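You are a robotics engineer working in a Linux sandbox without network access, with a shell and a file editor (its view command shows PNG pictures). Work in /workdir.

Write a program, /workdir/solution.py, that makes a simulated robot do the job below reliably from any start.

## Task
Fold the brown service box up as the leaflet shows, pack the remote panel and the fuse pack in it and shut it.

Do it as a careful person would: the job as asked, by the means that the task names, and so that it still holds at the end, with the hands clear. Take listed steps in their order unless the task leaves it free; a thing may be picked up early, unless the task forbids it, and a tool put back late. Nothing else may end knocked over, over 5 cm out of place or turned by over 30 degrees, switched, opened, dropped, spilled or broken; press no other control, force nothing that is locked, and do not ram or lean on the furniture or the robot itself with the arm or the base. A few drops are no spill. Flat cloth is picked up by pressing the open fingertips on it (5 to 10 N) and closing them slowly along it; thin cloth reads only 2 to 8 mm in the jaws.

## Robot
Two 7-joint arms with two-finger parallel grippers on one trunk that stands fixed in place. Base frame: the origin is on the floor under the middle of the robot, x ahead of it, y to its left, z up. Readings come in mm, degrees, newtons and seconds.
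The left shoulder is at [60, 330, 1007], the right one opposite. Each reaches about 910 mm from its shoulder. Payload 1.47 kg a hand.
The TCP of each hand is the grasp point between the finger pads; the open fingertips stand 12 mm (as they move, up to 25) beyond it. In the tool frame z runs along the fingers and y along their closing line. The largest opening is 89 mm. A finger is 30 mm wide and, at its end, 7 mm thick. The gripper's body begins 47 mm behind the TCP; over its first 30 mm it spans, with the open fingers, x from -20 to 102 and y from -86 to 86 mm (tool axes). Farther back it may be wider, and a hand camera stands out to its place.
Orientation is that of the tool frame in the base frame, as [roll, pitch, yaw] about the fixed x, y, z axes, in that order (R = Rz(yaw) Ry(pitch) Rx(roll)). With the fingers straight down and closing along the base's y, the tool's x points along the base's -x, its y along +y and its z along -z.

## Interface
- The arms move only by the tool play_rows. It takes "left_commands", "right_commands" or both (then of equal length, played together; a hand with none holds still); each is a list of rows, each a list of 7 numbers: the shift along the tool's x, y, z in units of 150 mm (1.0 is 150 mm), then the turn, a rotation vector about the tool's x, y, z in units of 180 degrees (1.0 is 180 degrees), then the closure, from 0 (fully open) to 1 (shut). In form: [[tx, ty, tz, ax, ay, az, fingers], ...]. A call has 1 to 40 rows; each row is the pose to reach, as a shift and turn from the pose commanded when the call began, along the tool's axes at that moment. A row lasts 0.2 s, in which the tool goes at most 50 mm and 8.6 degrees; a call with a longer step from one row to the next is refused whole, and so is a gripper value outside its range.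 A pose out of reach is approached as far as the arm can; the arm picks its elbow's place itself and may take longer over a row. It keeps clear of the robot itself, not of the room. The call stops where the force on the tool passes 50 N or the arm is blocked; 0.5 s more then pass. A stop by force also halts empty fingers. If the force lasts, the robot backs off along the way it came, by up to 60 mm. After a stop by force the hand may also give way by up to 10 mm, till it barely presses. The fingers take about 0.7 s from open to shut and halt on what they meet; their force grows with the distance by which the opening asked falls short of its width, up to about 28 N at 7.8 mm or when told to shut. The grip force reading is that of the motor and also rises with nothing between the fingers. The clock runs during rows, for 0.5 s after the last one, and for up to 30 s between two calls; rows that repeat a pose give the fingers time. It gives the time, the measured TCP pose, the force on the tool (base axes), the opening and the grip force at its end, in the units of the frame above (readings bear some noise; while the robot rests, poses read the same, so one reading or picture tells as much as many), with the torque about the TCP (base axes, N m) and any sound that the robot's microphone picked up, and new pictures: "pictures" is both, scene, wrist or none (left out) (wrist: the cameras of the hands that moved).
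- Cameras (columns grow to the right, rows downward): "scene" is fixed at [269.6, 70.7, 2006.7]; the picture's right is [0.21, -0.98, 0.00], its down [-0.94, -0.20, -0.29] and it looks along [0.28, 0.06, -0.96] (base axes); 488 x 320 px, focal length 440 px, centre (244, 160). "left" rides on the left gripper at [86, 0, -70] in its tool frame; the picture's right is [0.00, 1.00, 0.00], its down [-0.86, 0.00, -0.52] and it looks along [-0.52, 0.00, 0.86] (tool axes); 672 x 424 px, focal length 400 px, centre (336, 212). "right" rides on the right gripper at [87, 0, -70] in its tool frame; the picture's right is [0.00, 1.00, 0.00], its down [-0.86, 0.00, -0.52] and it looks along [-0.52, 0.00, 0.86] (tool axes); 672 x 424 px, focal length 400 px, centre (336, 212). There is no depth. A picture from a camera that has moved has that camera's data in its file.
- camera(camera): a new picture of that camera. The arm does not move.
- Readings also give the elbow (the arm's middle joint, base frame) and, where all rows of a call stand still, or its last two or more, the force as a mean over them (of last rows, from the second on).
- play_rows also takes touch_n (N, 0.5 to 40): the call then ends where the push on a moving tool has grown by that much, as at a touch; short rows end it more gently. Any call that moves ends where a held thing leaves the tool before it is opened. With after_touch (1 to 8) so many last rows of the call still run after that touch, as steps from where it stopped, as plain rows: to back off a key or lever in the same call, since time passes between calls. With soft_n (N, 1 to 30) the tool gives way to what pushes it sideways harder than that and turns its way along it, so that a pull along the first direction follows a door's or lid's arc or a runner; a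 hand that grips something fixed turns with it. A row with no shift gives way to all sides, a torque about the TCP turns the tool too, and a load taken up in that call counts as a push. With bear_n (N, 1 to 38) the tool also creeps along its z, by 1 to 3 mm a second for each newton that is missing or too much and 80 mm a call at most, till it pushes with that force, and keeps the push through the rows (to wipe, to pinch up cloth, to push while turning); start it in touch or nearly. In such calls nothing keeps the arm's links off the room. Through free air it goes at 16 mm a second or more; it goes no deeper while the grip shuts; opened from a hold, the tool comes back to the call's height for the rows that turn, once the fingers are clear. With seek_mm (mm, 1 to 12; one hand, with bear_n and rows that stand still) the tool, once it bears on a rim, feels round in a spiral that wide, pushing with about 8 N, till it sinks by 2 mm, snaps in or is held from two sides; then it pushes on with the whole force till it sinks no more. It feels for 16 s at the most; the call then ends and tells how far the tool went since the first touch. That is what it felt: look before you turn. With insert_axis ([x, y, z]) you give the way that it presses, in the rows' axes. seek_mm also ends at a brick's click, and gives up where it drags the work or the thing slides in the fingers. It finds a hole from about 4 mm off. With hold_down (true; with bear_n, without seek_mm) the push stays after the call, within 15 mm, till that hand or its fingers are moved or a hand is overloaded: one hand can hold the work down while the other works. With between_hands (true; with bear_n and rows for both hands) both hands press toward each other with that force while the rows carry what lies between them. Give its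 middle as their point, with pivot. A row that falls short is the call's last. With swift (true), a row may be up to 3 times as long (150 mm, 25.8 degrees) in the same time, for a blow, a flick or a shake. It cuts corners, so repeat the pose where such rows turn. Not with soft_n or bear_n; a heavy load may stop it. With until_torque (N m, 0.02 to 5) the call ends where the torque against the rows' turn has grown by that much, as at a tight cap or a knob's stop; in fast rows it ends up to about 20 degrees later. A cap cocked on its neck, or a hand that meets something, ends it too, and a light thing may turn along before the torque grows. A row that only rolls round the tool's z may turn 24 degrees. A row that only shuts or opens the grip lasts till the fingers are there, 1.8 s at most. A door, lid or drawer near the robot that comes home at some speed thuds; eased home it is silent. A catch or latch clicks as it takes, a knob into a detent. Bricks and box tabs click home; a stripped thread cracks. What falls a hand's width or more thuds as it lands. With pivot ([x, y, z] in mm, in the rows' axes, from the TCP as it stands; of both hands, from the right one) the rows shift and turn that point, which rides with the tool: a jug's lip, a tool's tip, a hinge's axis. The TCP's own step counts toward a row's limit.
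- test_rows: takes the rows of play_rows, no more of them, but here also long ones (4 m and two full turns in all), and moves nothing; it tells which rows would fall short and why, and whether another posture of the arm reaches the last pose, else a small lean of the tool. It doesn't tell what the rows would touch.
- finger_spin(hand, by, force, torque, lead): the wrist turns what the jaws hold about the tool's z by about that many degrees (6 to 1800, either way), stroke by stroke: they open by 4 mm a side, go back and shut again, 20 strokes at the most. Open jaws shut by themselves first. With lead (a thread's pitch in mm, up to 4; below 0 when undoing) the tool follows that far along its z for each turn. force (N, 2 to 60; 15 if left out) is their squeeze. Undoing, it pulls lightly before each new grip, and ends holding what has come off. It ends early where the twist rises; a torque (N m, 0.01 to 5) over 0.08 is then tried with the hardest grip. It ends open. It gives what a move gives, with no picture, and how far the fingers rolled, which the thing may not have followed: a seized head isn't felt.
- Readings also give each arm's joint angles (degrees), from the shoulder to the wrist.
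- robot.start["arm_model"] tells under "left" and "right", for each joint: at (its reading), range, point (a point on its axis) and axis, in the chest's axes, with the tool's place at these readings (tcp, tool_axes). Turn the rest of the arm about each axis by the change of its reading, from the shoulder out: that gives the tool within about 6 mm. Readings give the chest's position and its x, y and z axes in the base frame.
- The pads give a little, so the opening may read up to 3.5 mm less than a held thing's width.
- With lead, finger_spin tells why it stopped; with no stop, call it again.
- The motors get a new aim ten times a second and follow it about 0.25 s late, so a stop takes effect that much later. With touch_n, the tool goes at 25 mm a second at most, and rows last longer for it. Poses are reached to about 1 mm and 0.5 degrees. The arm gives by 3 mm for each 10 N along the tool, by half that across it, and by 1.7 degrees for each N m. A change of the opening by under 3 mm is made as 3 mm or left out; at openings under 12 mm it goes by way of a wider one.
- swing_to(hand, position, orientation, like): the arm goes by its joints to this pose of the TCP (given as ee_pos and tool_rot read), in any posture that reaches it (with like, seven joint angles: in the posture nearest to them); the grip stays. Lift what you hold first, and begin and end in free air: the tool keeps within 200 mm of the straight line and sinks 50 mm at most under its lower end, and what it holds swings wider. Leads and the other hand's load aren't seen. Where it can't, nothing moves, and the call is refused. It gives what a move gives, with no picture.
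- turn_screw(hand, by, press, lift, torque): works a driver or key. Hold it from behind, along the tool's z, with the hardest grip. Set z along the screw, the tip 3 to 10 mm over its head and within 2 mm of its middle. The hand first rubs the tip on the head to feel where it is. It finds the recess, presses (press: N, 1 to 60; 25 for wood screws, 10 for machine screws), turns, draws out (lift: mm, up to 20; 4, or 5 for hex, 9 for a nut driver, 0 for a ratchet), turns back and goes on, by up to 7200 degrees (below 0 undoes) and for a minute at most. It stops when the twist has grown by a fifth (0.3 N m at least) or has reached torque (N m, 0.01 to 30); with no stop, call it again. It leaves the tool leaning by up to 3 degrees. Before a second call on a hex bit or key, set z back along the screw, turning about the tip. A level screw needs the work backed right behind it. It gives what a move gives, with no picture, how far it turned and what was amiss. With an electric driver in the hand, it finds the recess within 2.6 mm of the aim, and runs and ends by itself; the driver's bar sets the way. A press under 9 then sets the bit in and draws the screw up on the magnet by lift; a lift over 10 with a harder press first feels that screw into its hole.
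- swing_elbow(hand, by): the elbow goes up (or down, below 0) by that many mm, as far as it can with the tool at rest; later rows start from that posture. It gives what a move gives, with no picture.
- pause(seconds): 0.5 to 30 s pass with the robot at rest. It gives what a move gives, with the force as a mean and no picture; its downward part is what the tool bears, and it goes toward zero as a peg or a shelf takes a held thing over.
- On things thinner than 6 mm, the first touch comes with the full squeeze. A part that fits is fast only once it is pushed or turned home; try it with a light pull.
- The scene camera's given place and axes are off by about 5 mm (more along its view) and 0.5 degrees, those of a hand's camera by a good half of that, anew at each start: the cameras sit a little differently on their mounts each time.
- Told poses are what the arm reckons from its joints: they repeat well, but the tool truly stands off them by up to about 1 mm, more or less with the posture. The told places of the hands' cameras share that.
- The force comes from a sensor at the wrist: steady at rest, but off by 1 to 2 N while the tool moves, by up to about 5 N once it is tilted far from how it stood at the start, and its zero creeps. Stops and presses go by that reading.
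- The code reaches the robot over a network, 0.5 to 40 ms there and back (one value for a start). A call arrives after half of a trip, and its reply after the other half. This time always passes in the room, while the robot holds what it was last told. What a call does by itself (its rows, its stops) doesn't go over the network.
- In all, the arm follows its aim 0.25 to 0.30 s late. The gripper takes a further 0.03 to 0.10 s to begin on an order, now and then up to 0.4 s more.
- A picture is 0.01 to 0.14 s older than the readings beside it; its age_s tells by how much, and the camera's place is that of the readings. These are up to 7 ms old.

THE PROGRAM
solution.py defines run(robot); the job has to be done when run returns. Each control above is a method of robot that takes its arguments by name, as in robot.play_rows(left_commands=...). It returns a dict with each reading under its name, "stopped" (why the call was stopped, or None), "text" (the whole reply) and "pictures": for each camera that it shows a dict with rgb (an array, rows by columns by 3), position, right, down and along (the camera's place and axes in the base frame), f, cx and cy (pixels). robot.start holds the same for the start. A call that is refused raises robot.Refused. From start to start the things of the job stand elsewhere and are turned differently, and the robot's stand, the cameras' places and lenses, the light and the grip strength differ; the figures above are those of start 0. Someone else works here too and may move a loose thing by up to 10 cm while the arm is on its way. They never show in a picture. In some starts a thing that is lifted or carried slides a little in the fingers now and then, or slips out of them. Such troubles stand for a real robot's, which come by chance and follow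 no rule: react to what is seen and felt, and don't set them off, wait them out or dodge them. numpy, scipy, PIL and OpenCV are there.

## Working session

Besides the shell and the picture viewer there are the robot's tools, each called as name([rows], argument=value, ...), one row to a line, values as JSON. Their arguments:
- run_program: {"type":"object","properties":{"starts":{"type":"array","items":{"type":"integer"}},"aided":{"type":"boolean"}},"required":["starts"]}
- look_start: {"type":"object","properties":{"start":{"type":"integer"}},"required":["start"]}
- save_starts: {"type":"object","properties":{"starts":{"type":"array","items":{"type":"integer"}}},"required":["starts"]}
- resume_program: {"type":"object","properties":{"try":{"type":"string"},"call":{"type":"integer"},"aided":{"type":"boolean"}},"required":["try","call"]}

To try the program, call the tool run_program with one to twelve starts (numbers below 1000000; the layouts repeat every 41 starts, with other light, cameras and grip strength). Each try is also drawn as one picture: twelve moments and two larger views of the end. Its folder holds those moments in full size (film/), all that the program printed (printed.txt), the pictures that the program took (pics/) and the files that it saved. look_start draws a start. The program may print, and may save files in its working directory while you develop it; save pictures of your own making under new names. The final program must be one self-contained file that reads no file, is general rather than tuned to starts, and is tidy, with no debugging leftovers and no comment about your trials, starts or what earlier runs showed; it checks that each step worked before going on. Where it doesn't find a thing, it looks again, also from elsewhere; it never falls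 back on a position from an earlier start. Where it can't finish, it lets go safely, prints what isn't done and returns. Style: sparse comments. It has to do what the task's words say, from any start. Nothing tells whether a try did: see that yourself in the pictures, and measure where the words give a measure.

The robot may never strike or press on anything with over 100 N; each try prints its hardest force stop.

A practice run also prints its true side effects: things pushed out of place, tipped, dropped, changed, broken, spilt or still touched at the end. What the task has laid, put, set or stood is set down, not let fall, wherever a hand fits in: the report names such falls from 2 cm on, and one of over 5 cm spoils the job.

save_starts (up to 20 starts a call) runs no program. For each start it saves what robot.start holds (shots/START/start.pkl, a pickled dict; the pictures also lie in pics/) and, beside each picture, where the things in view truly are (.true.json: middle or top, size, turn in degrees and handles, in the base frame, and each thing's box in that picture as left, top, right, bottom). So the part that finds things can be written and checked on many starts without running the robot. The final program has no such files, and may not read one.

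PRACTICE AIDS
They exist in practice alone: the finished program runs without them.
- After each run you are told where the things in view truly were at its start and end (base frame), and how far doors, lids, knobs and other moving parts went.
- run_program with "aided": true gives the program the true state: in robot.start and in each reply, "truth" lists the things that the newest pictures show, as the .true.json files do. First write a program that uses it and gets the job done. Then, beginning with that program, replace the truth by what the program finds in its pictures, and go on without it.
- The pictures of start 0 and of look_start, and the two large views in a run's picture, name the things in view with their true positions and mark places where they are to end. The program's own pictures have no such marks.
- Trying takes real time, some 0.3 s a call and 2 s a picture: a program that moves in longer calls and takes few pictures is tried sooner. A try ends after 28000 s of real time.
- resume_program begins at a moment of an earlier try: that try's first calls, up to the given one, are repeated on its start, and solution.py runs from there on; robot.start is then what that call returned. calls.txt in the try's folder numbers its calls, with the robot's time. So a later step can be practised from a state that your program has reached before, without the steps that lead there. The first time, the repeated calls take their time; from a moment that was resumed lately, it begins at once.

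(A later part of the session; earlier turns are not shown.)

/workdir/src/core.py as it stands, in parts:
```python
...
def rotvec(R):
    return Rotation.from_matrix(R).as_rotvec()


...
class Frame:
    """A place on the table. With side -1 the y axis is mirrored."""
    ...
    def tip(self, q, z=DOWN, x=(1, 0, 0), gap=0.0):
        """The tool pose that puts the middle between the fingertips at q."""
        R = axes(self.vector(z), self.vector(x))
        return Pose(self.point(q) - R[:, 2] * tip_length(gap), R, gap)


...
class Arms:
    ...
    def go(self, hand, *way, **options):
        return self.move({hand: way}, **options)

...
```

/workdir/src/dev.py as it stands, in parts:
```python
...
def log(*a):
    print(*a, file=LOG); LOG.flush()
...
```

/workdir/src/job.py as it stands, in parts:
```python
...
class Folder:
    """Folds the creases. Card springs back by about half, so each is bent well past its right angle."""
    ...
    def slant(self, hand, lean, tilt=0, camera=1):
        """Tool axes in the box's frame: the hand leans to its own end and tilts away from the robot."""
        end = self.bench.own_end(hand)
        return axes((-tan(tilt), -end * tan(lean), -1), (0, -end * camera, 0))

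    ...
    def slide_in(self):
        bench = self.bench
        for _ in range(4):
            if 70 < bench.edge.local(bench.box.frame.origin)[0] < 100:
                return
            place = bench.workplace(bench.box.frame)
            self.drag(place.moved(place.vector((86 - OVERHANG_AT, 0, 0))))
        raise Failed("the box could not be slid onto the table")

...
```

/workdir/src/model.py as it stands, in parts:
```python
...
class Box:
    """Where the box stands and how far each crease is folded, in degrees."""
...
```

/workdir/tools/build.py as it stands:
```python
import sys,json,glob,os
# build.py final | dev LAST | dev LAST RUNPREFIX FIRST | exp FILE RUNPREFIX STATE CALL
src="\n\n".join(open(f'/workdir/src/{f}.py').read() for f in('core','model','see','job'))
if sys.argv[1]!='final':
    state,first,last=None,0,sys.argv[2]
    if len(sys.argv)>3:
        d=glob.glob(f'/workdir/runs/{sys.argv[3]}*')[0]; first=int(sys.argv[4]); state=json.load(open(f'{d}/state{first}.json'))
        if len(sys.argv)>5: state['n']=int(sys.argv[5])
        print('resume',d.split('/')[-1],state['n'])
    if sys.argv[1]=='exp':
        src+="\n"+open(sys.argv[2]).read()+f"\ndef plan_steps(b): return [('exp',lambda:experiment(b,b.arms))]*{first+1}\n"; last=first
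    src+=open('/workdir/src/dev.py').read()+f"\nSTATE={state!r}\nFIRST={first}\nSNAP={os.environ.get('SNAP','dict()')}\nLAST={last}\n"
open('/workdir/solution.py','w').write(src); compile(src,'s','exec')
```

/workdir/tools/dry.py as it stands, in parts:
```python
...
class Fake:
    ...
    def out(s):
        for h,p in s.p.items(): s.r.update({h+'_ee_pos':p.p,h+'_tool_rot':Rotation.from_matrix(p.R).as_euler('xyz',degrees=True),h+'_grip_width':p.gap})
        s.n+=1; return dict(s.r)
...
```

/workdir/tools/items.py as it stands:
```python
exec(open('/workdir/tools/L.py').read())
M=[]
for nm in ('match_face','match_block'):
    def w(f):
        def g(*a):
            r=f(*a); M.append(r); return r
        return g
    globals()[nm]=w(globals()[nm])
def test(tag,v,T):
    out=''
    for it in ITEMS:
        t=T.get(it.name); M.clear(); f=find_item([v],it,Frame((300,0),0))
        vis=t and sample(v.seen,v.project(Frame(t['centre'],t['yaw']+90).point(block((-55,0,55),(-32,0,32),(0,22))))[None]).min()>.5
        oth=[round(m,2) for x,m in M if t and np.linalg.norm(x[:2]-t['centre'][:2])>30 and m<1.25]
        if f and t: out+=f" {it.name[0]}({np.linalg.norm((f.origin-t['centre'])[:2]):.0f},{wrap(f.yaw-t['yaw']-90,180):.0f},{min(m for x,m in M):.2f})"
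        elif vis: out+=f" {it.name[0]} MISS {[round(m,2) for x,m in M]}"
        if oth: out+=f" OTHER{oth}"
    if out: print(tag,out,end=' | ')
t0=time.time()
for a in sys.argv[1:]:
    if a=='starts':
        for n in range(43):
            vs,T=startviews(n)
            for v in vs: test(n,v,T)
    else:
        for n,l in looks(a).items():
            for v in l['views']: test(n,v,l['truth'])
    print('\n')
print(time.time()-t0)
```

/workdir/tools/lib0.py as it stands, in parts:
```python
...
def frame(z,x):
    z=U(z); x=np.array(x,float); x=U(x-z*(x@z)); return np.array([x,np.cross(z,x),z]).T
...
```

View /tmp/m.png

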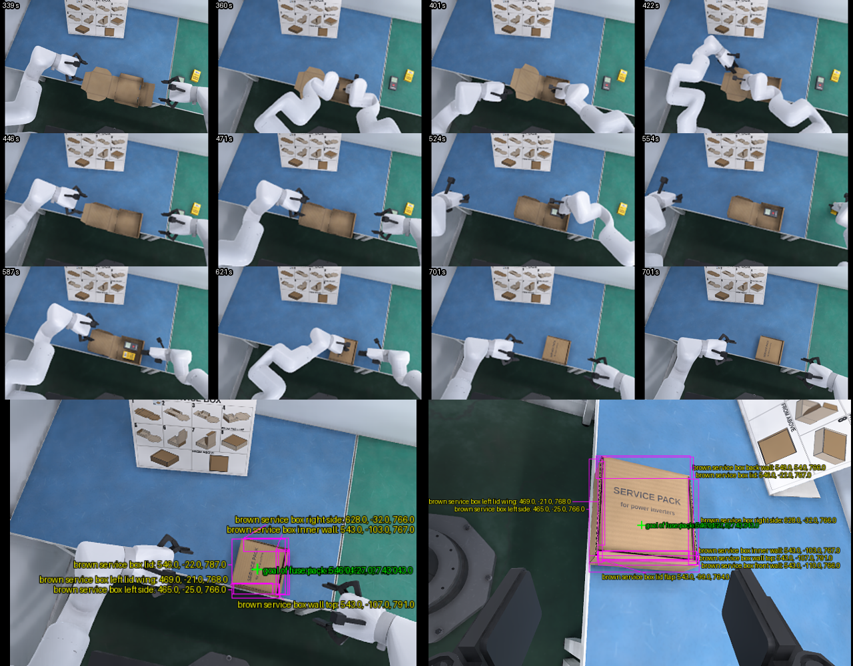

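```bash
cd /workdir && sed -i 's/if 70 < bench.edge.local(bench.box.frame.origin)\[0\] < 100:/if 88 < bench.edge.local(bench.box.frame.origin)[0] < 130:/; s/(86 - OVERHANG_AT, 0, 0)/(105 - OVERHANG_AT, 0, 0)/' src/job.py && python3 tools/dry.py | tail -2 | cut -c1-20,250- && python3 tools/build.py dev 99 && cat > tools/sum <<'E'
#!/usr/bin/env python3
# sum RUN: one line per try: steps that needed repeats, stops, failures
import sys,glob,re
for d in sorted(glob.glob(f'/workdir/runs/{sys.argv[1]}*')):
    L=open(d+'/log.txt').read().split('\n'); out=[]; st={}
    for l in L:
        m=re.match(r'== (\d+)',l)
        if m: cur=st[int(m[1])]=[]
        else: cur.append(l)
    for k,ls in st.items():
        looks=[l for l in ls if 'LOOK' in l]; f=[]
        if k==3: f.append(f'{len(looks)-1}push')
        elif k in(1,15): f.append(f"{sum('carry' in l and 'TOUCH' in l or 'carry' in l and 'changed by' in l for l in ls)}set/{sum(' pick ' in l for l in ls)/3:.1f}pick")
        elif len(looks)>1: f.append(f'{len(looks)}looks')
        if k not in(14,) and any(' drag ' in l for l in ls): f.append('drag')
        if k==10: f.append(f"{sum('lock_tabs' in l for l in ls)-3}nip")
        for w in('passed its limit','out of reach','blocked','left the tool','thud','short'):
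            if any(w in l for l in ls): f.append(w.upper())
        q=[float(re.search(r'q=([\d.]+)',l)[1]) for l in looks]
        if q and min(q)<.85 and k!=15: f.append(f'q{min(q)}')
        F=[max(abs(int(x)) for x in m.split()) for l in ls for m in re.findall(r'F\(([^)]*)\)',l)]
        if F and max(F)>27: f.append(f'F{max(F)}')
        if f: out.append(f"{k}:{','.join(f)}")
    last=[l for l in L if 'LOOK' in l][-1:] or ['']
    print(d.split('/')[-1],' '.join(out),'| END' if 'END' in '\n'.join(L) else f'| FAIL@{k} '+[l for l in L if l][-1][-90:],' '.join(re.findall(r'(?:bw|lid|flap|Fw|Nw)=\S+',last[0])))
E
chmod +x tools/sum
```

```text
490 175 calls 365 s 16:530/40/11 17:389/379/278
325 173 calls 348 s 16:511/40/11 17:507/379/245
```

run_program(starts=[36,2,6,37], aided=true)

```text
start 36: the program ran to its end; ended at 280 s after 135 calls; force stops 0; side effects: none; picture: runs/041_start36/film.png
truly, at the start (base frame, mm): brown service box middle [452.0, 127.0, 741.0], turned 177.0 degrees; remote panel middle [647.0, -295.0, 751.0], turned -159.0 degrees; brown service box inside top [452.0, 125.0, 743.0], turned 177.0 degrees; fuse pack middle [499.0, -296.0, 752.0], turned -73.0 degrees; brown service box lid flap middle [437.0, -176.0, 741.0], turned to 0.0 degrees (shut 90.0, open 0.0); brown service box front wall middle [457.0, 233.0, 741.0], turned to -0.0 degrees (shut 90.0, open 0.0); brown service box right side middle [346.0, 132.0, 741.0], turned to -0.0 degrees (shut 90.0, open 0.0); brown service box wall top middle [459.0, 261.0, 741.0], turned to -0.0 degrees (shut 90.0, open 0.0); brown service box left side middle [558.0, 122.0, 741.0], turned to -0.0 degrees (shut 90.0, open 0.0); brown service box right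 front ear middle [351.0, 240.0, 741.0], turned to -0.0 degrees (shut 90.0, open 0.0); brown service box back wall middle [447.0, 21.0, 741.0], turned to -0.0 degrees (shut 90.0, open 0.0); brown service box inner wall middle [460.0, 289.0, 741.0], turned to 0.0 degrees (shut 90.0, open 0.0); brown service box left front ear middle [563.0, 229.0, 741.0], turned to -0.0 degrees (shut 90.0, open 0.0); brown service box right back ear middle [341.0, 27.0, 741.0], turned to 0.0 degrees (shut 90.0, open 0.0); brown service box left lid wing middle [537.0, -88.0, 741.0], turned to 0.0 degrees (shut 90.0, open 0.0); brown service box left back ear middle [553.0, 16.0, 741.0], turned to 0.0 degrees (shut 90.0, open 0.0)
truly, at the end (base frame, mm): brown service box middle [363.0, 8.0, 741.0], turned 175.0 degrees; brown service box inside top [363.0, 7.0, 743.0], turned 175.0 degrees; brown service box left front ear middle [464.0, 107.0, 764.0], turned to 0.0 degrees (shut 90.0, open 0.0); brown service box inner wall middle [378.0, 169.0, 742.0], turned to -0.0 degrees (shut 90.0, open 0.0); brown service box lid flap middle [335.0, -294.0, 742.0], turned to -0.0 degrees (shut 90.0, open 0.0); brown service box wall top middle [376.0, 142.0, 742.0], turned to -0.0 degrees (shut 90.0, open 0.0); brown service box front wall middle [373.0, 114.0, 742.0], turned to 0.0 degrees (shut 90.0, open 0.0); brown service box lid middle [344.0, -198.0, 742.0], turned to -0.0 degrees (shut 90.0, open 0.0); brown service box right front ear middle [268.0, 125.0, 741.0], turned to -0.1 degrees (shut 90.0, open 0.0); brown service box right lid wing middle [248.0, -192.0, 742.0], turned to -0.0 degrees (shut 90.0, open 0.0); brown service box left lid wing middle [439.0, -210.0, 742.0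], turned to 0.0 degrees (shut 90.0, open 0.0); brown service box left side middle [454.0, 0.0, 764.0], turned to 67.5 degrees (shut 90.0, open 0.0); brown service box left back ear middle [444.0, -105.0, 764.0], turned to -0.0 degrees (shut 90.0, open 0.0); brown service box back wall middle [353.0, -97.0, 742.0], turned to 0.0 degrees (shut 90.0, open 0.0); brown service box right side middle [258.0, 18.0, 741.0], turned to -1.4 degrees (shut 90.0, open 0.0); brown service box right back ear middle [248.0, -87.0, 741.0], turned to -0.0 degrees (shut 90.0, open 0.0)
truly, parts that move: brown service box lid flap turns from 90 (shut) to 0 (open) degrees: 0 at the start, 0 to 0 on the way, -0 at the end; brown service box front wall turns from 90 (shut) to 0 (open) degrees: -0 at the start, -0 to -0 on the way, 0 at the end; brown service box right side turns from 90 (shut) to 0 (open) degrees: -0 at the start, -1.4 to -0 on the way, -1.4 at the end; brown service box wall top turns from 90 (shut) to 0 (open) degrees: -0 at the start, -0 to -0 on the way, -0 at the end; brown service box left side turns from 90 (shut) to 0 (open) degrees: -0 at the start, -0 to 131.9 on the way, 67.5 at the end; brown service box right front ear turns from 90 (shut) to 0 (open) degrees: -0 at the start, -0.1 to -0 on the way, -0.1 at the end; brown service box back wall turns from 90 (shut) to 0 (open) degrees: -0 at the start, -0 to -0 on the way, 0 at the end; brown service box inner wall turns from 90 (shut) to 0 (open) degrees: 0 at the start, 0 to 0 on the way, -0 at the end
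FAILED raise the near side the near side stands at -1 degrees

start 2: the program ran to its end; ended at 290 s after 144 calls; force stops 0; side effects: none; picture: runs/041_start2/film.png
truly, at the start (base frame, mm): brown service box middle [571.0, 145.0, 741.0], turned 124.0 degrees; remote panel middle [496.0, -325.0, 751.0], turned -48.0 degrees; brown service box inside top [570.0, 144.0, 743.0], turned 124.0 degrees; fuse pack middle [651.0, -345.0, 752.0], turned 171.0 degrees; brown service box back wall middle [483.0, 86.0, 741.0], turned to -0.0 degrees (shut 90.0, open 0.0); brown service box right back ear middle [425.0, 174.0, 741.0], turned to 0.0 degrees (shut 90.0, open 0.0); brown service box lid middle [399.0, 30.0, 741.0], turned to -0.0 degrees (shut 90.0, open 0.0); brown service box right lid wing middle [343.0, 108.0, 741.0], turned to 0.0 degrees (shut 90.0, open 0.0); brown service box right side middle [512.0, 233.0, 741.0], turned to 0.0 degrees (shut 90.0, open 0.0); brown service box left back ear middle [542.0, -2.0, 741.0], turned to 0.0 degrees (shut 90.0, open 0.0); brown service box left lid wing middle [449.0, -52.0, 741.0], turned to 0.0 degrees (shut 90.0, open 0.0); brown service box lid flap middle [319.0, -24.0, 741.0], turned to -0.0 degrees (shut 90.0, open 0.0); brown service box left side middle [630.0, 56.0, 741.0], turned to -0.0 degrees (shut 90.0, open 0.0); brown service box front wall middle [660.0, 204.0, 741.0], turned to -0.0 degrees (shut 90.0, open 0.0); brown service box right front ear middle [602.0, 292.0, 741.0], turned to -0.0 degrees (shut 90.0, open 0.0); brown service box wall top middle [683.0, 219.0, 741.0], turned to -0.0 degrees (shut 90.0, open 0.0)
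truly, at the end (base frame, mm): brown service box middle [399.0, 18.0, 741.0], turned 174.0 degrees; remote panel middle [529.0, -447.0, 751.0], turned -104.0 degrees; brown service box inside top [398.0, 16.0, 743.0], turned 174.0 degrees; brown service box inner wall middle [417.0, 178.0, 742.0], turned to 0.0 degrees (shut 90.0, open 0.0); brown service box left front ear middle [502.0, 114.0, 764.0], turned to -0.1 degrees (shut 90.0, open 0.0); brown service box lid flap middle [365.0, -284.0, 742.0], turned to 0.0 degrees (shut 90.0, open 0.0); brown service box wall top middle [413.0, 151.0, 742.0], turned to -0.0 degrees (shut 90.0, open 0.0); brown service box front wall middle [410.0, 123.0, 742.0], turned to 0.0 degrees (shut 90.0, open 0.0); brown service box lid middle [376.0, -188.0, 742.0], turned to -0.0 degrees (shut 90.0, open 0.0); brown service box right front ear middle [305.0, 136.0, 741.0], turned to -0.1 degrees (shut 90.0, open 0.0); brown service box right lid wing middle [280.0, -181.0, 742.0], turned to 0.0 degrees (shut 90.0, open 0.0); brown service box left lid wing middle [470.0, -202.0, 742.0], turned to 0.0 degrees (shut 90.0, open 0.0); brown service box left side middle [490.0, 8.0, 764.0], turned to 64.9 degrees (shut 90.0, open 0.0); brown service box left back ear middle [478.0, -97.0, 764.0], turned to -0.1 degrees (shut 90.0, open 0.0); brown service box back wall middle [387.0, -88.0, 742.0], turned to 0.0 degrees (shut 90.0, open 0.0); brown service box right side middle [293.0, 30.0, 741.0], turned to -0.2 degrees (shut 90.0, open 0.0)
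truly, parts that move: brown service box back wall turns from 90 (shut) to 0 (open) degrees: -0 at the start, -0.1 to -0 on the way, 0 at the end; brown service box right back ear turns from 90 (shut) to 0 (open) degrees: 0 at the start, 0 to 0 on the way, -0 at the end; brown service box lid turns from 90 (shut) to 0 (open) degrees: -0 at the start, -0 to -0 on the way, -0 at the end; brown service box right lid wing turns from 90 (shut) to 0 (open) degrees: 0 at the start, 0 to 0 on the way, 0 at the end; brown service box right side turns from 90 (shut) to 0 (open) degrees: 0 at the start, -0.2 to 0.1 on the way, -0.2 at the end; brown service box left back ear turns from 90 (shut) to 0 (open) degrees: 0 at the start, -0.1 to 0 on the way, -0.1 at the end; brown service box left lid wing turns from 90 (shut) to 0 (open) degrees: 0 at the start, 0 to 0 on the way, 0 at the end; brown service box lid flap turns from 90 (shut) to 0 (open) degrees: -0 at the start, -0 to -0 on the way, 0 at the end
FAILED raise the near side the near side stands at -1 degrees

start 6: the program ran to its end; ended at 711 s after 297 calls; force stops 0; side effects: none; picture: runs/041_start6/film.png
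truly, at the start (base frame, mm): brown service box middle [619.0, 156.0, 741.0], turned -154.0 degrees; remote panel middle [671.0, -224.0, 751.0], turned 124.0 degrees; brown service box inside top [620.0, 154.0, 743.0], turned -154.0 degrees; fuse pack middle [558.0, -133.0, 752.0], turned -80.0 degrees; brown service box right front ear middle [477.0, 206.0, 741.0], turned to -0.0 degrees (shut 90.0, open 0.0); brown service box right side middle [524.0, 109.0, 741.0], turned to 0.0 degrees (shut 90.0, open 0.0); brown service box front wall middle [573.0, 251.0, 741.0], turned to -0.0 degrees (shut 90.0, open 0.0); brown service box wall top middle [561.0, 276.0, 741.0], turned to -0.0 degrees (shut 90.0, open 0.0); brown service box right lid wing middle [625.0, -76.0, 741.0], turned to 0.0 degrees (shut 90.0, open 0.0); brown service box right back ear middle [570.0, 14.0, 741.0], turned to 0.0 degrees (shut 90.0, open 0.0); brown service box inner wall middle [549.0, 301.0, 741.0], turned to 0.0 degrees (shut 90.0, open 0.0); brown service box back wall middle [666.0, 60.0, 741.0], turned to -0.0 degrees (shut 90.0, open 0.0); brown service box left front ear middle [668.0, 299.0, 741.0], turned to -0.0 degrees (shut 90.0, open 0.0); brown service box lid middle [710.0, -31.0, 741.0], turned to 0.0 degrees (shut 90.0, open 0.0); brown service box left side middle [715.0, 202.0, 741.0], turned to -0.0 degrees (shut 90.0, open 0.0); brown service box lid flap middle [752.0, -118.0, 741.0], turned to 0.0 degrees (shut 90.0, open 0.0)
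truly, at the end (base frame, mm): brown service box middle [594.0, 117.0, 741.0], turned -176.0 degrees; remote panel middle [627.0, 119.0, 754.0], turned -177.0 degrees; brown service box inside top [594.0, 115.0, 743.0], turned -176.0 degrees; fuse pack middle [558.0, 117.0, 755.0], turned 3.0 degrees; brown service box right lid wing middle [528.0, -88.0, 786.0], turned to 84.9 degrees (shut 90.0, open 0.0); brown service box lid flap middle [612.0, -157.0, 811.0], turned to 76.9 degrees (shut 90.0, open 0.0); brown service box wall top middle [589.0, 195.0, 790.0], turned to 92.7 degrees (shut 90.0, open 0.0); brown service box lid middle [607.0, -86.0, 767.0], turned to 17.3 degrees (shut 90.0, open 0.0); brown service box front wall middle [589.0, 198.0, 766.0], turned to 89.4 degrees (shut 90.0, open 0.0); brown service box inner wall middle [590.0, 191.0, 766.0], turned to 86.5 degrees (shut 90.0, open 0.0); brown service box right back ear middle [545.0, 32.0, 766.0], turned to 83.8 degrees (shut 90.0, open 0.0); brown service box left lid wing middle [686.0, -78.0, 786.0], turned to 82.6 degrees (shut 90.0, open 0.0); brown service box right side middle [513.0, 111.0, 766.0], turned to 89.5 degrees (shut 90.0, open 0.0); brown service box back wall middle [601.0, 10.0, 742.0], turned to 1.3 degrees (shut 90.0, open 0.0); brown service box left back ear middle [654.0, 38.0, 766.0], turned to 82.8 degrees (shut 90.0, open 0.0); brown service box left side middle [676.0, 122.0, 766.0], turned to 89.5 degrees (shut 90.0, open 0.0)
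truly, parts that move: brown service box right front ear turns from 90 (shut) to 0 (open) degrees: -0 at the start, -2.8 to 160.1 on the way, 89.6 at the end; brown service box right side turns from 90 (shut) to 0 (open) degrees: 0 at the start, -0.1 to 136.1 on the way, 89.5 at the end; brown service box front wall turns from 90 (shut) to 0 (open) degrees: -0 at the start, -0 to 90 on the way, 89.4 at the end; brown service box wall top turns from 90 (shut) to 0 (open) degrees: -0 at the start, -0 to 96.6 on the way, 92.7 at the end; brown service box right lid wing turns from 90 (shut) to 0 (open) degrees: 0 at the start, -1.2 to 164.6 on the way, 84.9 at the end; brown service box right back ear turns from 90 (shut) to 0 (open) degrees: 0 at the start, -2.8 to 160.6 on the way, 83.8 at the end; brown service box inner wall turns from 90 (shut) to 0 (open) degrees: 0 at the start, 0 to 110.3 on the way, 86.5 at the end; brown service box back wall turns from 90 (shut) to 0 (open) degrees: -0 at the start, -0.2 to 10.4 on the way, 1.3 at the end
FAILED shut the lid the lid stands at 15 degrees, the back wall stands at 6 degrees

start 37: the program ran to its end; ended at 259 s after 130 calls; force stops 0; side effects: none; picture: runs/041_start37/film.png
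truly, at the start (base frame, mm): brown service box middle [552.0, 75.0, 741.0], turned 12.0 degrees; remote panel middle [585.0, -242.0, 751.0], turned 118.0 degrees; brown service box inside top [551.0, 77.0, 743.0], turned 12.0 degrees; fuse pack middle [838.0, -244.0, 752.0], turned 172.0 degrees; brown service box left front ear middle [469.0, -51.0, 741.0], turned to -0.0 degrees (shut 90.0, open 0.0); brown service box left back ear middle [427.0, 158.0, 741.0], turned to 0.0 degrees (shut 90.0, open 0.0); brown service box back wall middle [530.0, 179.0, 741.0], turned to -0.0 degrees (shut 90.0, open 0.0); brown service box left side middle [448.0, 54.0, 741.0], turned to -0.0 degrees (shut 90.0, open 0.0); brown service box left lid wing middle [416.0, 262.0, 741.0], turned to 0.0 degrees (shut 90.0, open 0.0); brown service box inner wall middle [584.0, -83.0, 741.0], turned to 0.0 degrees (shut 90.0, open 0.0); brown service box wall top middle [579.0, -56.0, 741.0], turned to -0.0 degrees (shut 90.0, open 0.0); brown service box lid middle [510.0, 278.0, 741.0], turned to 0.0 degrees (shut 90.0, open 0.0); brown service box front wall middle [573.0, -29.0, 741.0], turned to -0.0 degrees (shut 90.0, open 0.0); brown service box right back ear middle [634.0, 200.0, 741.0], turned to 0.0 degrees (shut 90.0, open 0.0); brown service box right lid wing middle [604.0, 301.0, 741.0], turned to 0.0 degrees (shut 90.0, open 0.0); brown service box lid flap middle [491.0, 373.0, 741.0], turned to 0.0 degrees (shut 90.0, open 0.0)
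truly, at the end (base frame, mm): brown service box middle [436.0, 18.0, 741.0], turned -3.0 degrees; remote panel middle [639.0, -342.0, 751.0], turned 89.0 degrees; brown service box inside top [436.0, 20.0, 743.0], turned -3.0 degrees; fuse pack middle [640.0, -461.0, 752.0], turned 77.0 degrees; brown service box inner wall middle [428.0, -143.0, 742.0], turned to 0.0 degrees (shut 90.0, open 0.0); brown service box right front ear middle [522.0, -94.0, 764.0], turned to -0.6 degrees (shut 90.0, open 0.0); brown service box lid flap middle [451.0, 321.0, 742.0], turned to -0.0 degrees (shut 90.0, open 0.0); brown service box wall top middle [430.0, -116.0, 742.0], turned to 0.0 degrees (shut 90.0, open 0.0); brown service box front wall middle [431.0, -88.0, 742.0], turned to 0.0 degrees (shut 90.0, open 0.0); brown service box lid middle [446.0, 225.0, 742.0], turned to 0.0 degrees (shut 90.0, open 0.0); brown service box left front ear middle [325.0, -84.0, 741.0], turned to -0.0 degrees (shut 90.0, open 0.0); brown service box left lid wing middle [351.0, 233.0, 742.0], turned to 0.0 degrees (shut 90.0, open 0.0); brown service box right lid wing middle [542.0, 224.0, 742.0], turned to 0.0 degrees (shut 90.0, open 0.0); brown service box right side middle [527.0, 14.0, 764.0], turned to 67.8 degrees (shut 90.0, open 0.0); brown service box right back ear middle [532.0, 119.0, 764.0], turned to -0.6 degrees (shut 90.0, open 0.0); brown service box back wall middle [441.0, 124.0, 742.0], turned to 0.0 degrees (shut 90.0, open 0.0)
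truly, parts that move: brown service box left front ear turns from 90 (shut) to 0 (open) degrees: -0 at the start, -0 to -0 on the way, -0 at the end; brown service box left back ear turns from 90 (shut) to 0 (open) degrees: 0 at the start, 0 to 0 on the way, -0 at the end; brown service box back wall turns from 90 (shut) to 0 (open) degrees: -0 at the start, -0 to -0 on the way, 0 at the end; brown service box left side turns from 90 (shut) to 0 (open) degrees: -0 at the start, -0.8 to -0 on the way, -0.8 at the end; brown service box left lid wing turns from 90 (shut) to 0 (open) degrees: 0 at the start, 0 to 0 on the way, 0 at the end; brown service box inner wall turns from 90 (shut) to 0 (open) degrees: 0 at the start, 0 to 0 on the way, 0 at the end; brown service box wall top turns from 90 (shut) to 0 (open) degrees: -0 at the start, -0 to -0 on the way, 0 at the end; brown service box lid turns from 90 (shut) to 0 (open) degrees: 0 at the start, 0 to 0 on the way, 0 at the end
FAILED raise the near side the near side stands at 1 degrees
```

```bash
cd /workdir; tools/sum 041
```

```text
041_start2 1:2set/2.0pick 3:5push 4:q0.54 6:5looks,drag,OUT OF REACH,SHORT | FAIL@6 <run_path>.Failed: the near side stands at -1 degrees 
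041_start36 1:2set/2.0pick 3:4push 6:4looks,OUT OF REACH,SHORT | FAIL@6 <run_path>.Failed: the near side stands at -1 degrees 
041_start37 1:2set/2.0pick 3:3push 6:4looks,OUT OF REACH,SHORT | FAIL@6 <run_path>.Failed: the near side stands at 1 degrees 
041_start6 1:2set/2.0pick 3:5push 10:2nip 11:q0.84 15:2set/2.0pick 16:4looks | FAIL@16 <run_path>.Failed: the lid stands at 15 degrees, the back wall stands at 6 degrees bw=6/1 lid=15/17 flap=67/77 Fw=84/83 Nw=77/85
```

```bash
cd /workdir && for s in 36 37; do awk '/^== 6/{p=1} p' runs/041_start$s/log.txt | grep turn_in | head -3 | cut -c1-420; done; tools/lg 041_start6 11 13 | sed -E 's/ (fw|Fs|Ns)=[0-9]+\/[0-9]+//g'; tools/lg 041_start6 16 | head -8
```

```text
98 turn_in l(-92 -111 159) g56 q(56 -91 -82 181 -61 46 -55) left hand out of reach, approached as far as the arm can: row 6 (row 6: the arm would meet the robot's body; short by 28.0 mm and 4.0 degrees)
99 turn_in l(-92 -99 137) g50 q(59 -99 -96 181 -82 53 -48) left hand out of reach, approached as far as the arm can: row 2 (row 2: the arm would meet the robot's body; short by 6.0 mm and 0.0 degrees)
100 turn_in l(-72 -98 120) g50 q(66 -84 -99 179 -96 36 -43) 
95 turn_in r(-129 -68 75) g50 q(3 -23 53 167 143 28 -176) right hand out of reach, approached as far as the arm can: row 10 (row 10: the arm would meet the robot's body; short by 27.0 mm and 0.0 degrees)
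96 turn_in r(-129 -68 75) g50 q(3 -23 53 167 143 28 -176) right hand out of reach, approached as far as the arm can: row 1 (row 1: the arm would meet the robot's body; short by 12.0 mm and 0.0 degrees)
97 turn_in r(-72 -98 120) g50 q(-10 -34 50 167 115 39 -154) 
== 11 raise the back wall (call 160)
163 raise_back r(-109 258 -20) g0 
164 raise_back r(-101 252 217) g0 Ns=89 lid=30 Fs=89 
165 raise_back r(0 160 169) g0 lid=18 
  LOOK 169 True q=0.84 at 528.7 116.0 2.9 err 1.7 1.0 -0.1  bw=16/1
== 12 fold the wings in (call 170)
171 lay_lid l(6 190 22) g0 lid=16 
172 lay_lid r(116 244 27) g50 lid=12 
173 lay_lid r(91 245 26) g50 
174 lay_lid l(4 191 8) g0 F(-7 1 17) r(88 247 25) g51 F(5 -1 -4) bw=2 lid=8 Fw=17 tilt=10 
175 lay_lid l(4 191 8) g0 F(-8 2 22) 
176 turn_in r(25 245 33) g51 F(2 -0 4) Fw=161 
177 turn_in r(67 305 120) g50 Fw=84 tilt=8 
178 turn_in r(-95 244 2) g52 F(-6 -2 -0) lid=6 
179 turn_in r(-25 244 35) g50 F(-2 0 3) Nw=165 lid=2 tilt=4 
180 turn_in r(-67 305 120) g50 Nw=85 
181 free_lid l(7 165 155) g0 lid=8 tilt=0 
  LOOK 184 True q=0.89 at 530.6 114.1 1.8 err 1.6 -0.9 -0.2  bw=8/2 Fw=82/84 Nw=83/85
== 13 fold the flap in (call 185)
186 lay_lid l(4 189 26) g0 
187 lay_lid r(-0 347 15) g0 
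188 lay_lid r(-1 314 14) g0 
189 lay_lid l(5 191 10) g0 F(-9 5 20) r(-1 305 13) g0 F(2 -3 0) lid=3 flap=54 tilt=2 
190 lay_lid l(5 191 8) g0 F(-9 5 23) flap=66 tilt=4 
191 flap r(-1 253 35) g0 F(1 -3 1) flap=138 
192 flap r(-1 301 100) g0 flap=71 
193 free_lid l(6 166 156) g0 lid=7 tilt=0 
  LOOK 195 True q=0.91 at 529.0 114.3 2.2 err 0.0 0.3 0.2  bw=8/2 flap=67/71 Fw=81/84 Nw=84/85
== 16 shut the lid (call 245)
248 shut r(0 274 15) g0 lid=12 
249 shut r(1 201 146) g0 lid=52 
250 ease r(0 103 149) g0 F(1 -2 2) Nbe=90 lid=94 TOUCH@5
251 withdraw l(-3 -117 187) g0 bw=10 Fbe=83 
252 withdraw r(0 140 291) g0 Nbe=84 lid=46 
253 views l(-107 -157 269) g89 r(-108 210 270) g89 bw=4 
  LOOK 255 True q=0.99 at 592.3 114.1 2.1 err -0.7 -0.9 -0.9  fw=88/89 bw=8/4 lid=42/46 flap=68/71 Fs=87/90 Fw=83/83 Ns=86/90 Nw=82/85
```

```bash
cd /workdir
cat > /tmp/e1.py <<'E'
def experiment(b, arms):
    b.box = Box(Frame((0, 0), 0)); f = Folder(b); h = "right"
    arms.go(h, b.box.frame.tip((450, -100, 200), (0, 1, -1), (0, 1, 0), 50))
    xs = np.arange(400, 130, -15)
    for lean, tilt, z in ((45, -28, 0), (45, -28, 90), (60, -28, 0), (70, -28, 0), (70, -28, 50), (78, -35, -5), (50, 0, -15), (78, 0, -15), (10, 0, 32), (10, 0, 100), (10, 15, 32), (30, 0, 32)):
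        out = []
        for y in (80, 0, -80, -160, -240, -320):
            R = f.slant(h, lean, tilt)
            poses = [b.box.frame.tip((x, y, z), R[:, 2], R[:, 0], 50) for x in xs]
            p, R0, _ = arms.aim[h]
            rows = [[*map(float, R0.T @ (q.p - p) / 150), *map(float, rotvec(R0.T @ q.R) / np.pi), 0.44] for q in poses]
            t = arms.robot.r.test_rows(right_commands=rows)["text"]
            m = re.search(r"rows? (\d+)", t)
            out.append(f"{y}:{xs[int(m[1]) - 1] if m else '-'}" + ("" if "body" in t or not m else "?"))
            print(lean, tilt, z, y, t[:300], file=open("tests.txt", "a"))
        log(lean, tilt, z, *out)
E
python3 tools/build.py exp /tmp/e1.py 041_start36 1; python3 - <<'E'
import pickle,json,glob
E
```

```text
resume 041_start36 6
```

resume_program(try="041_start36", call=6)

```text
start 36: the program ran to its end; ended at 15 s after 73 calls; force stops 0; side effects: none; picture: runs/042_start36/film.png
truly, at the start (base frame, mm): brown service box middle [452.0, 127.0, 741.0], turned 177.0 degrees; remote panel middle [647.0, -295.0, 751.0], turned -159.0 degrees; brown service box inside top [452.0, 125.0, 743.0], turned 177.0 degrees; fuse pack middle [499.0, -296.0, 752.0], turned -73.0 degrees; brown service box lid flap middle [437.0, -176.0, 741.0], turned to 0.0 degrees (shut 90.0, open 0.0); brown service box front wall middle [457.0, 233.0, 741.0], turned to -0.0 degrees (shut 90.0, open 0.0); brown service box right side middle [346.0, 132.0, 741.0], turned to -0.0 degrees (shut 90.0, open 0.0); brown service box wall top middle [459.0, 261.0, 741.0], turned to -0.0 degrees (shut 90.0, open 0.0); brown service box left side middle [558.0, 122.0, 741.0], turned to -0.0 degrees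 (shut 90.0, open 0.0); brown service box right front ear middle [351.0, 240.0, 741.0], turned to -0.0 degrees (shut 90.0, open 0.0); brown service box back wall middle [447.0, 21.0, 741.0], turned to -0.0 degrees (shut 90.0, open 0.0); brown service box inner wall middle [460.0, 289.0, 741.0], turned to 0.0 degrees (shut 90.0, open 0.0); brown service box left front ear middle [563.0, 229.0, 741.0], turned to -0.0 degrees (shut 90.0, open 0.0); brown service box right back ear middle [341.0, 27.0, 741.0], turned to 0.0 degrees (shut 90.0, open 0.0); brown service box left lid wing middle [537.0, -88.0, 741.0], turned to 0.0 degrees (shut 90.0, open 0.0); brown service box left back ear middle [553.0, 16.0, 741.0], turned to 0.0 degrees (shut 90.0, open 0.0)
truly, at the end (base frame, mm): brown service box middle [452.0, 127.0, 741.0], turned 177.0 degrees; remote panel middle [647.0, -295.0, 751.0], turned -159.0 degrees; brown service box inside top [452.0, 125.0, 743.0], turned 177.0 degrees; fuse pack middle [499.0, -296.0, 752.0], turned -73.0 degrees; brown service box lid middle [442.0, -80.0, 741.0], turned to 0.0 degrees (shut 90.0, open 0.0); brown service box lid flap middle [437.0, -176.0, 741.0], turned to 0.0 degrees (shut 90.0, open 0.0); brown service box left lid wing middle [537.0, -88.0, 741.0], turned to 0.0 degrees (shut 90.0, open 0.0); brown service box right lid wing middle [346.0, -78.0, 741.0], turned to 0.0 degrees (shut 90.0, open 0.0); brown service box back wall middle [447.0, 21.0, 741.0], turned to -0.0 degrees (shut 90.0, open 0.0); brown service box left back ear middle [553.0, 16.0, 741.0], turned to 0.0 degrees (shut 90.0, open 0.0); brown service box right back ear middle [341.0, 27.0, 741.0], turned to 0.0 degrees (shut 90.0, open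 0.0); brown service box left side middle [558.0, 122.0, 741.0], turned to -0.0 degrees (shut 90.0, open 0.0); brown service box right side middle [346.0, 132.0, 741.0], turned to -0.0 degrees (shut 90.0, open 0.0); brown service box front wall middle [457.0, 233.0, 741.0], turned to -0.0 degrees (shut 90.0, open 0.0); brown service box inner wall middle [460.0, 289.0, 741.0], turned to 0.0 degrees (shut 90.0, open 0.0); brown service box wall top middle [459.0, 261.0, 741.0], turned to -0.0 degrees (shut 90.0, open 0.0)
truly, parts that move: brown service box lid flap turns from 90 (shut) to 0 (open) degrees: 0 at the start, 0 to 0 on the way, 0 at the end; brown service box front wall turns from 90 (shut) to 0 (open) degrees: -0 at the start, -0 to -0 on the way, -0 at the end; brown service box right side turns from 90 (shut) to 0 (open) degrees: -0 at the start, -0 to -0 on the way, -0 at the end; brown service box wall top turns from 90 (shut) to 0 (open) degrees: -0 at the start, -0 to -0 on the way, -0 at the end; brown service box left side turns from 90 (shut) to 0 (open) degrees: -0 at the start, -0 to -0 on the way, -0 at the end; brown service box right front ear turns from 90 (shut) to 0 (open) degrees: -0 at the start, -0 to -0 on the way, -0 at the end; brown service box back wall turns from 90 (shut) to 0 (open) degrees: -0 at the start, -0 to -0 on the way, -0 at the end; brown service box inner wall turns from 90 (shut) to 0 (open) degrees: 0 at the start, 0 to 0 on the way, 0 at the end
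```

```bash
cd /workdir; tools/lg 042; sed -n '2p;22p;33p' runs/042*/tests.txt
```

```text
== 1 exp (call 6)
7 experiment r(449 -99 201) g50 
45 -28 0 80:205 0:205 -80:220 -160:265 -240:295 -320:220
45 -28 90 80:- 0:- -80:250 -160:265 -240:310 -320:205
60 -28 0 80:235 0:235 -80:280 -160:310 -240:235 -320:235
70 -28 0 80:235 0:235 -80:280 -160:265 -240:235 -320:235
70 -28 50 80:- 0:175? -80:280 -160:265 -240:205 -320:190
78 -35 -5 80:280? 0:280? -80:295 -160:265 -240:235 -320:235
50 0 -15 80:190 0:190 -80:190 -160:220 -240:205 -320:190
78 0 -15 80:235 0:235 -80:235 -160:235 -240:235 -320:235
10 0 32 80:- 0:- -80:- -160:190 -240:235 -320:220
10 0 100 80:- 0:- -80:- -160:- -240:175? -320:190
10 15 32 80:- 0:- -80:- -160:- -240:145? -320:175
30 0 32 80:- 0:- -80:- -160:220? -240:220? -320:190
== 2 END (call 7)
45 -28 0 0 right hand would fall short: row 14, 15, 16, 17, 18 (row 14: the arm would meet the robot's body; short by 7.0 mm and 0.0 degrees; no clear posture reaches the last pose from here)
70 -28 0 -160 right hand would fall short: row 10, 11, 12, 13, 14, 15, 16, 17, 18 (row 10: the arm would meet the robot's body; short by 14.0 mm and 0.0 degrees; no clear posture reaches the last pose from here)
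78 -35 -5 -80 right hand would fall short: row 8, 9, 10, 11, 12, 13, 14, 15, 16, 17, 18 (row 8: the arm would meet the robot's body; short by 3.0 mm and 0.0 degrees; no clear posture reaches the last pose from here)
```

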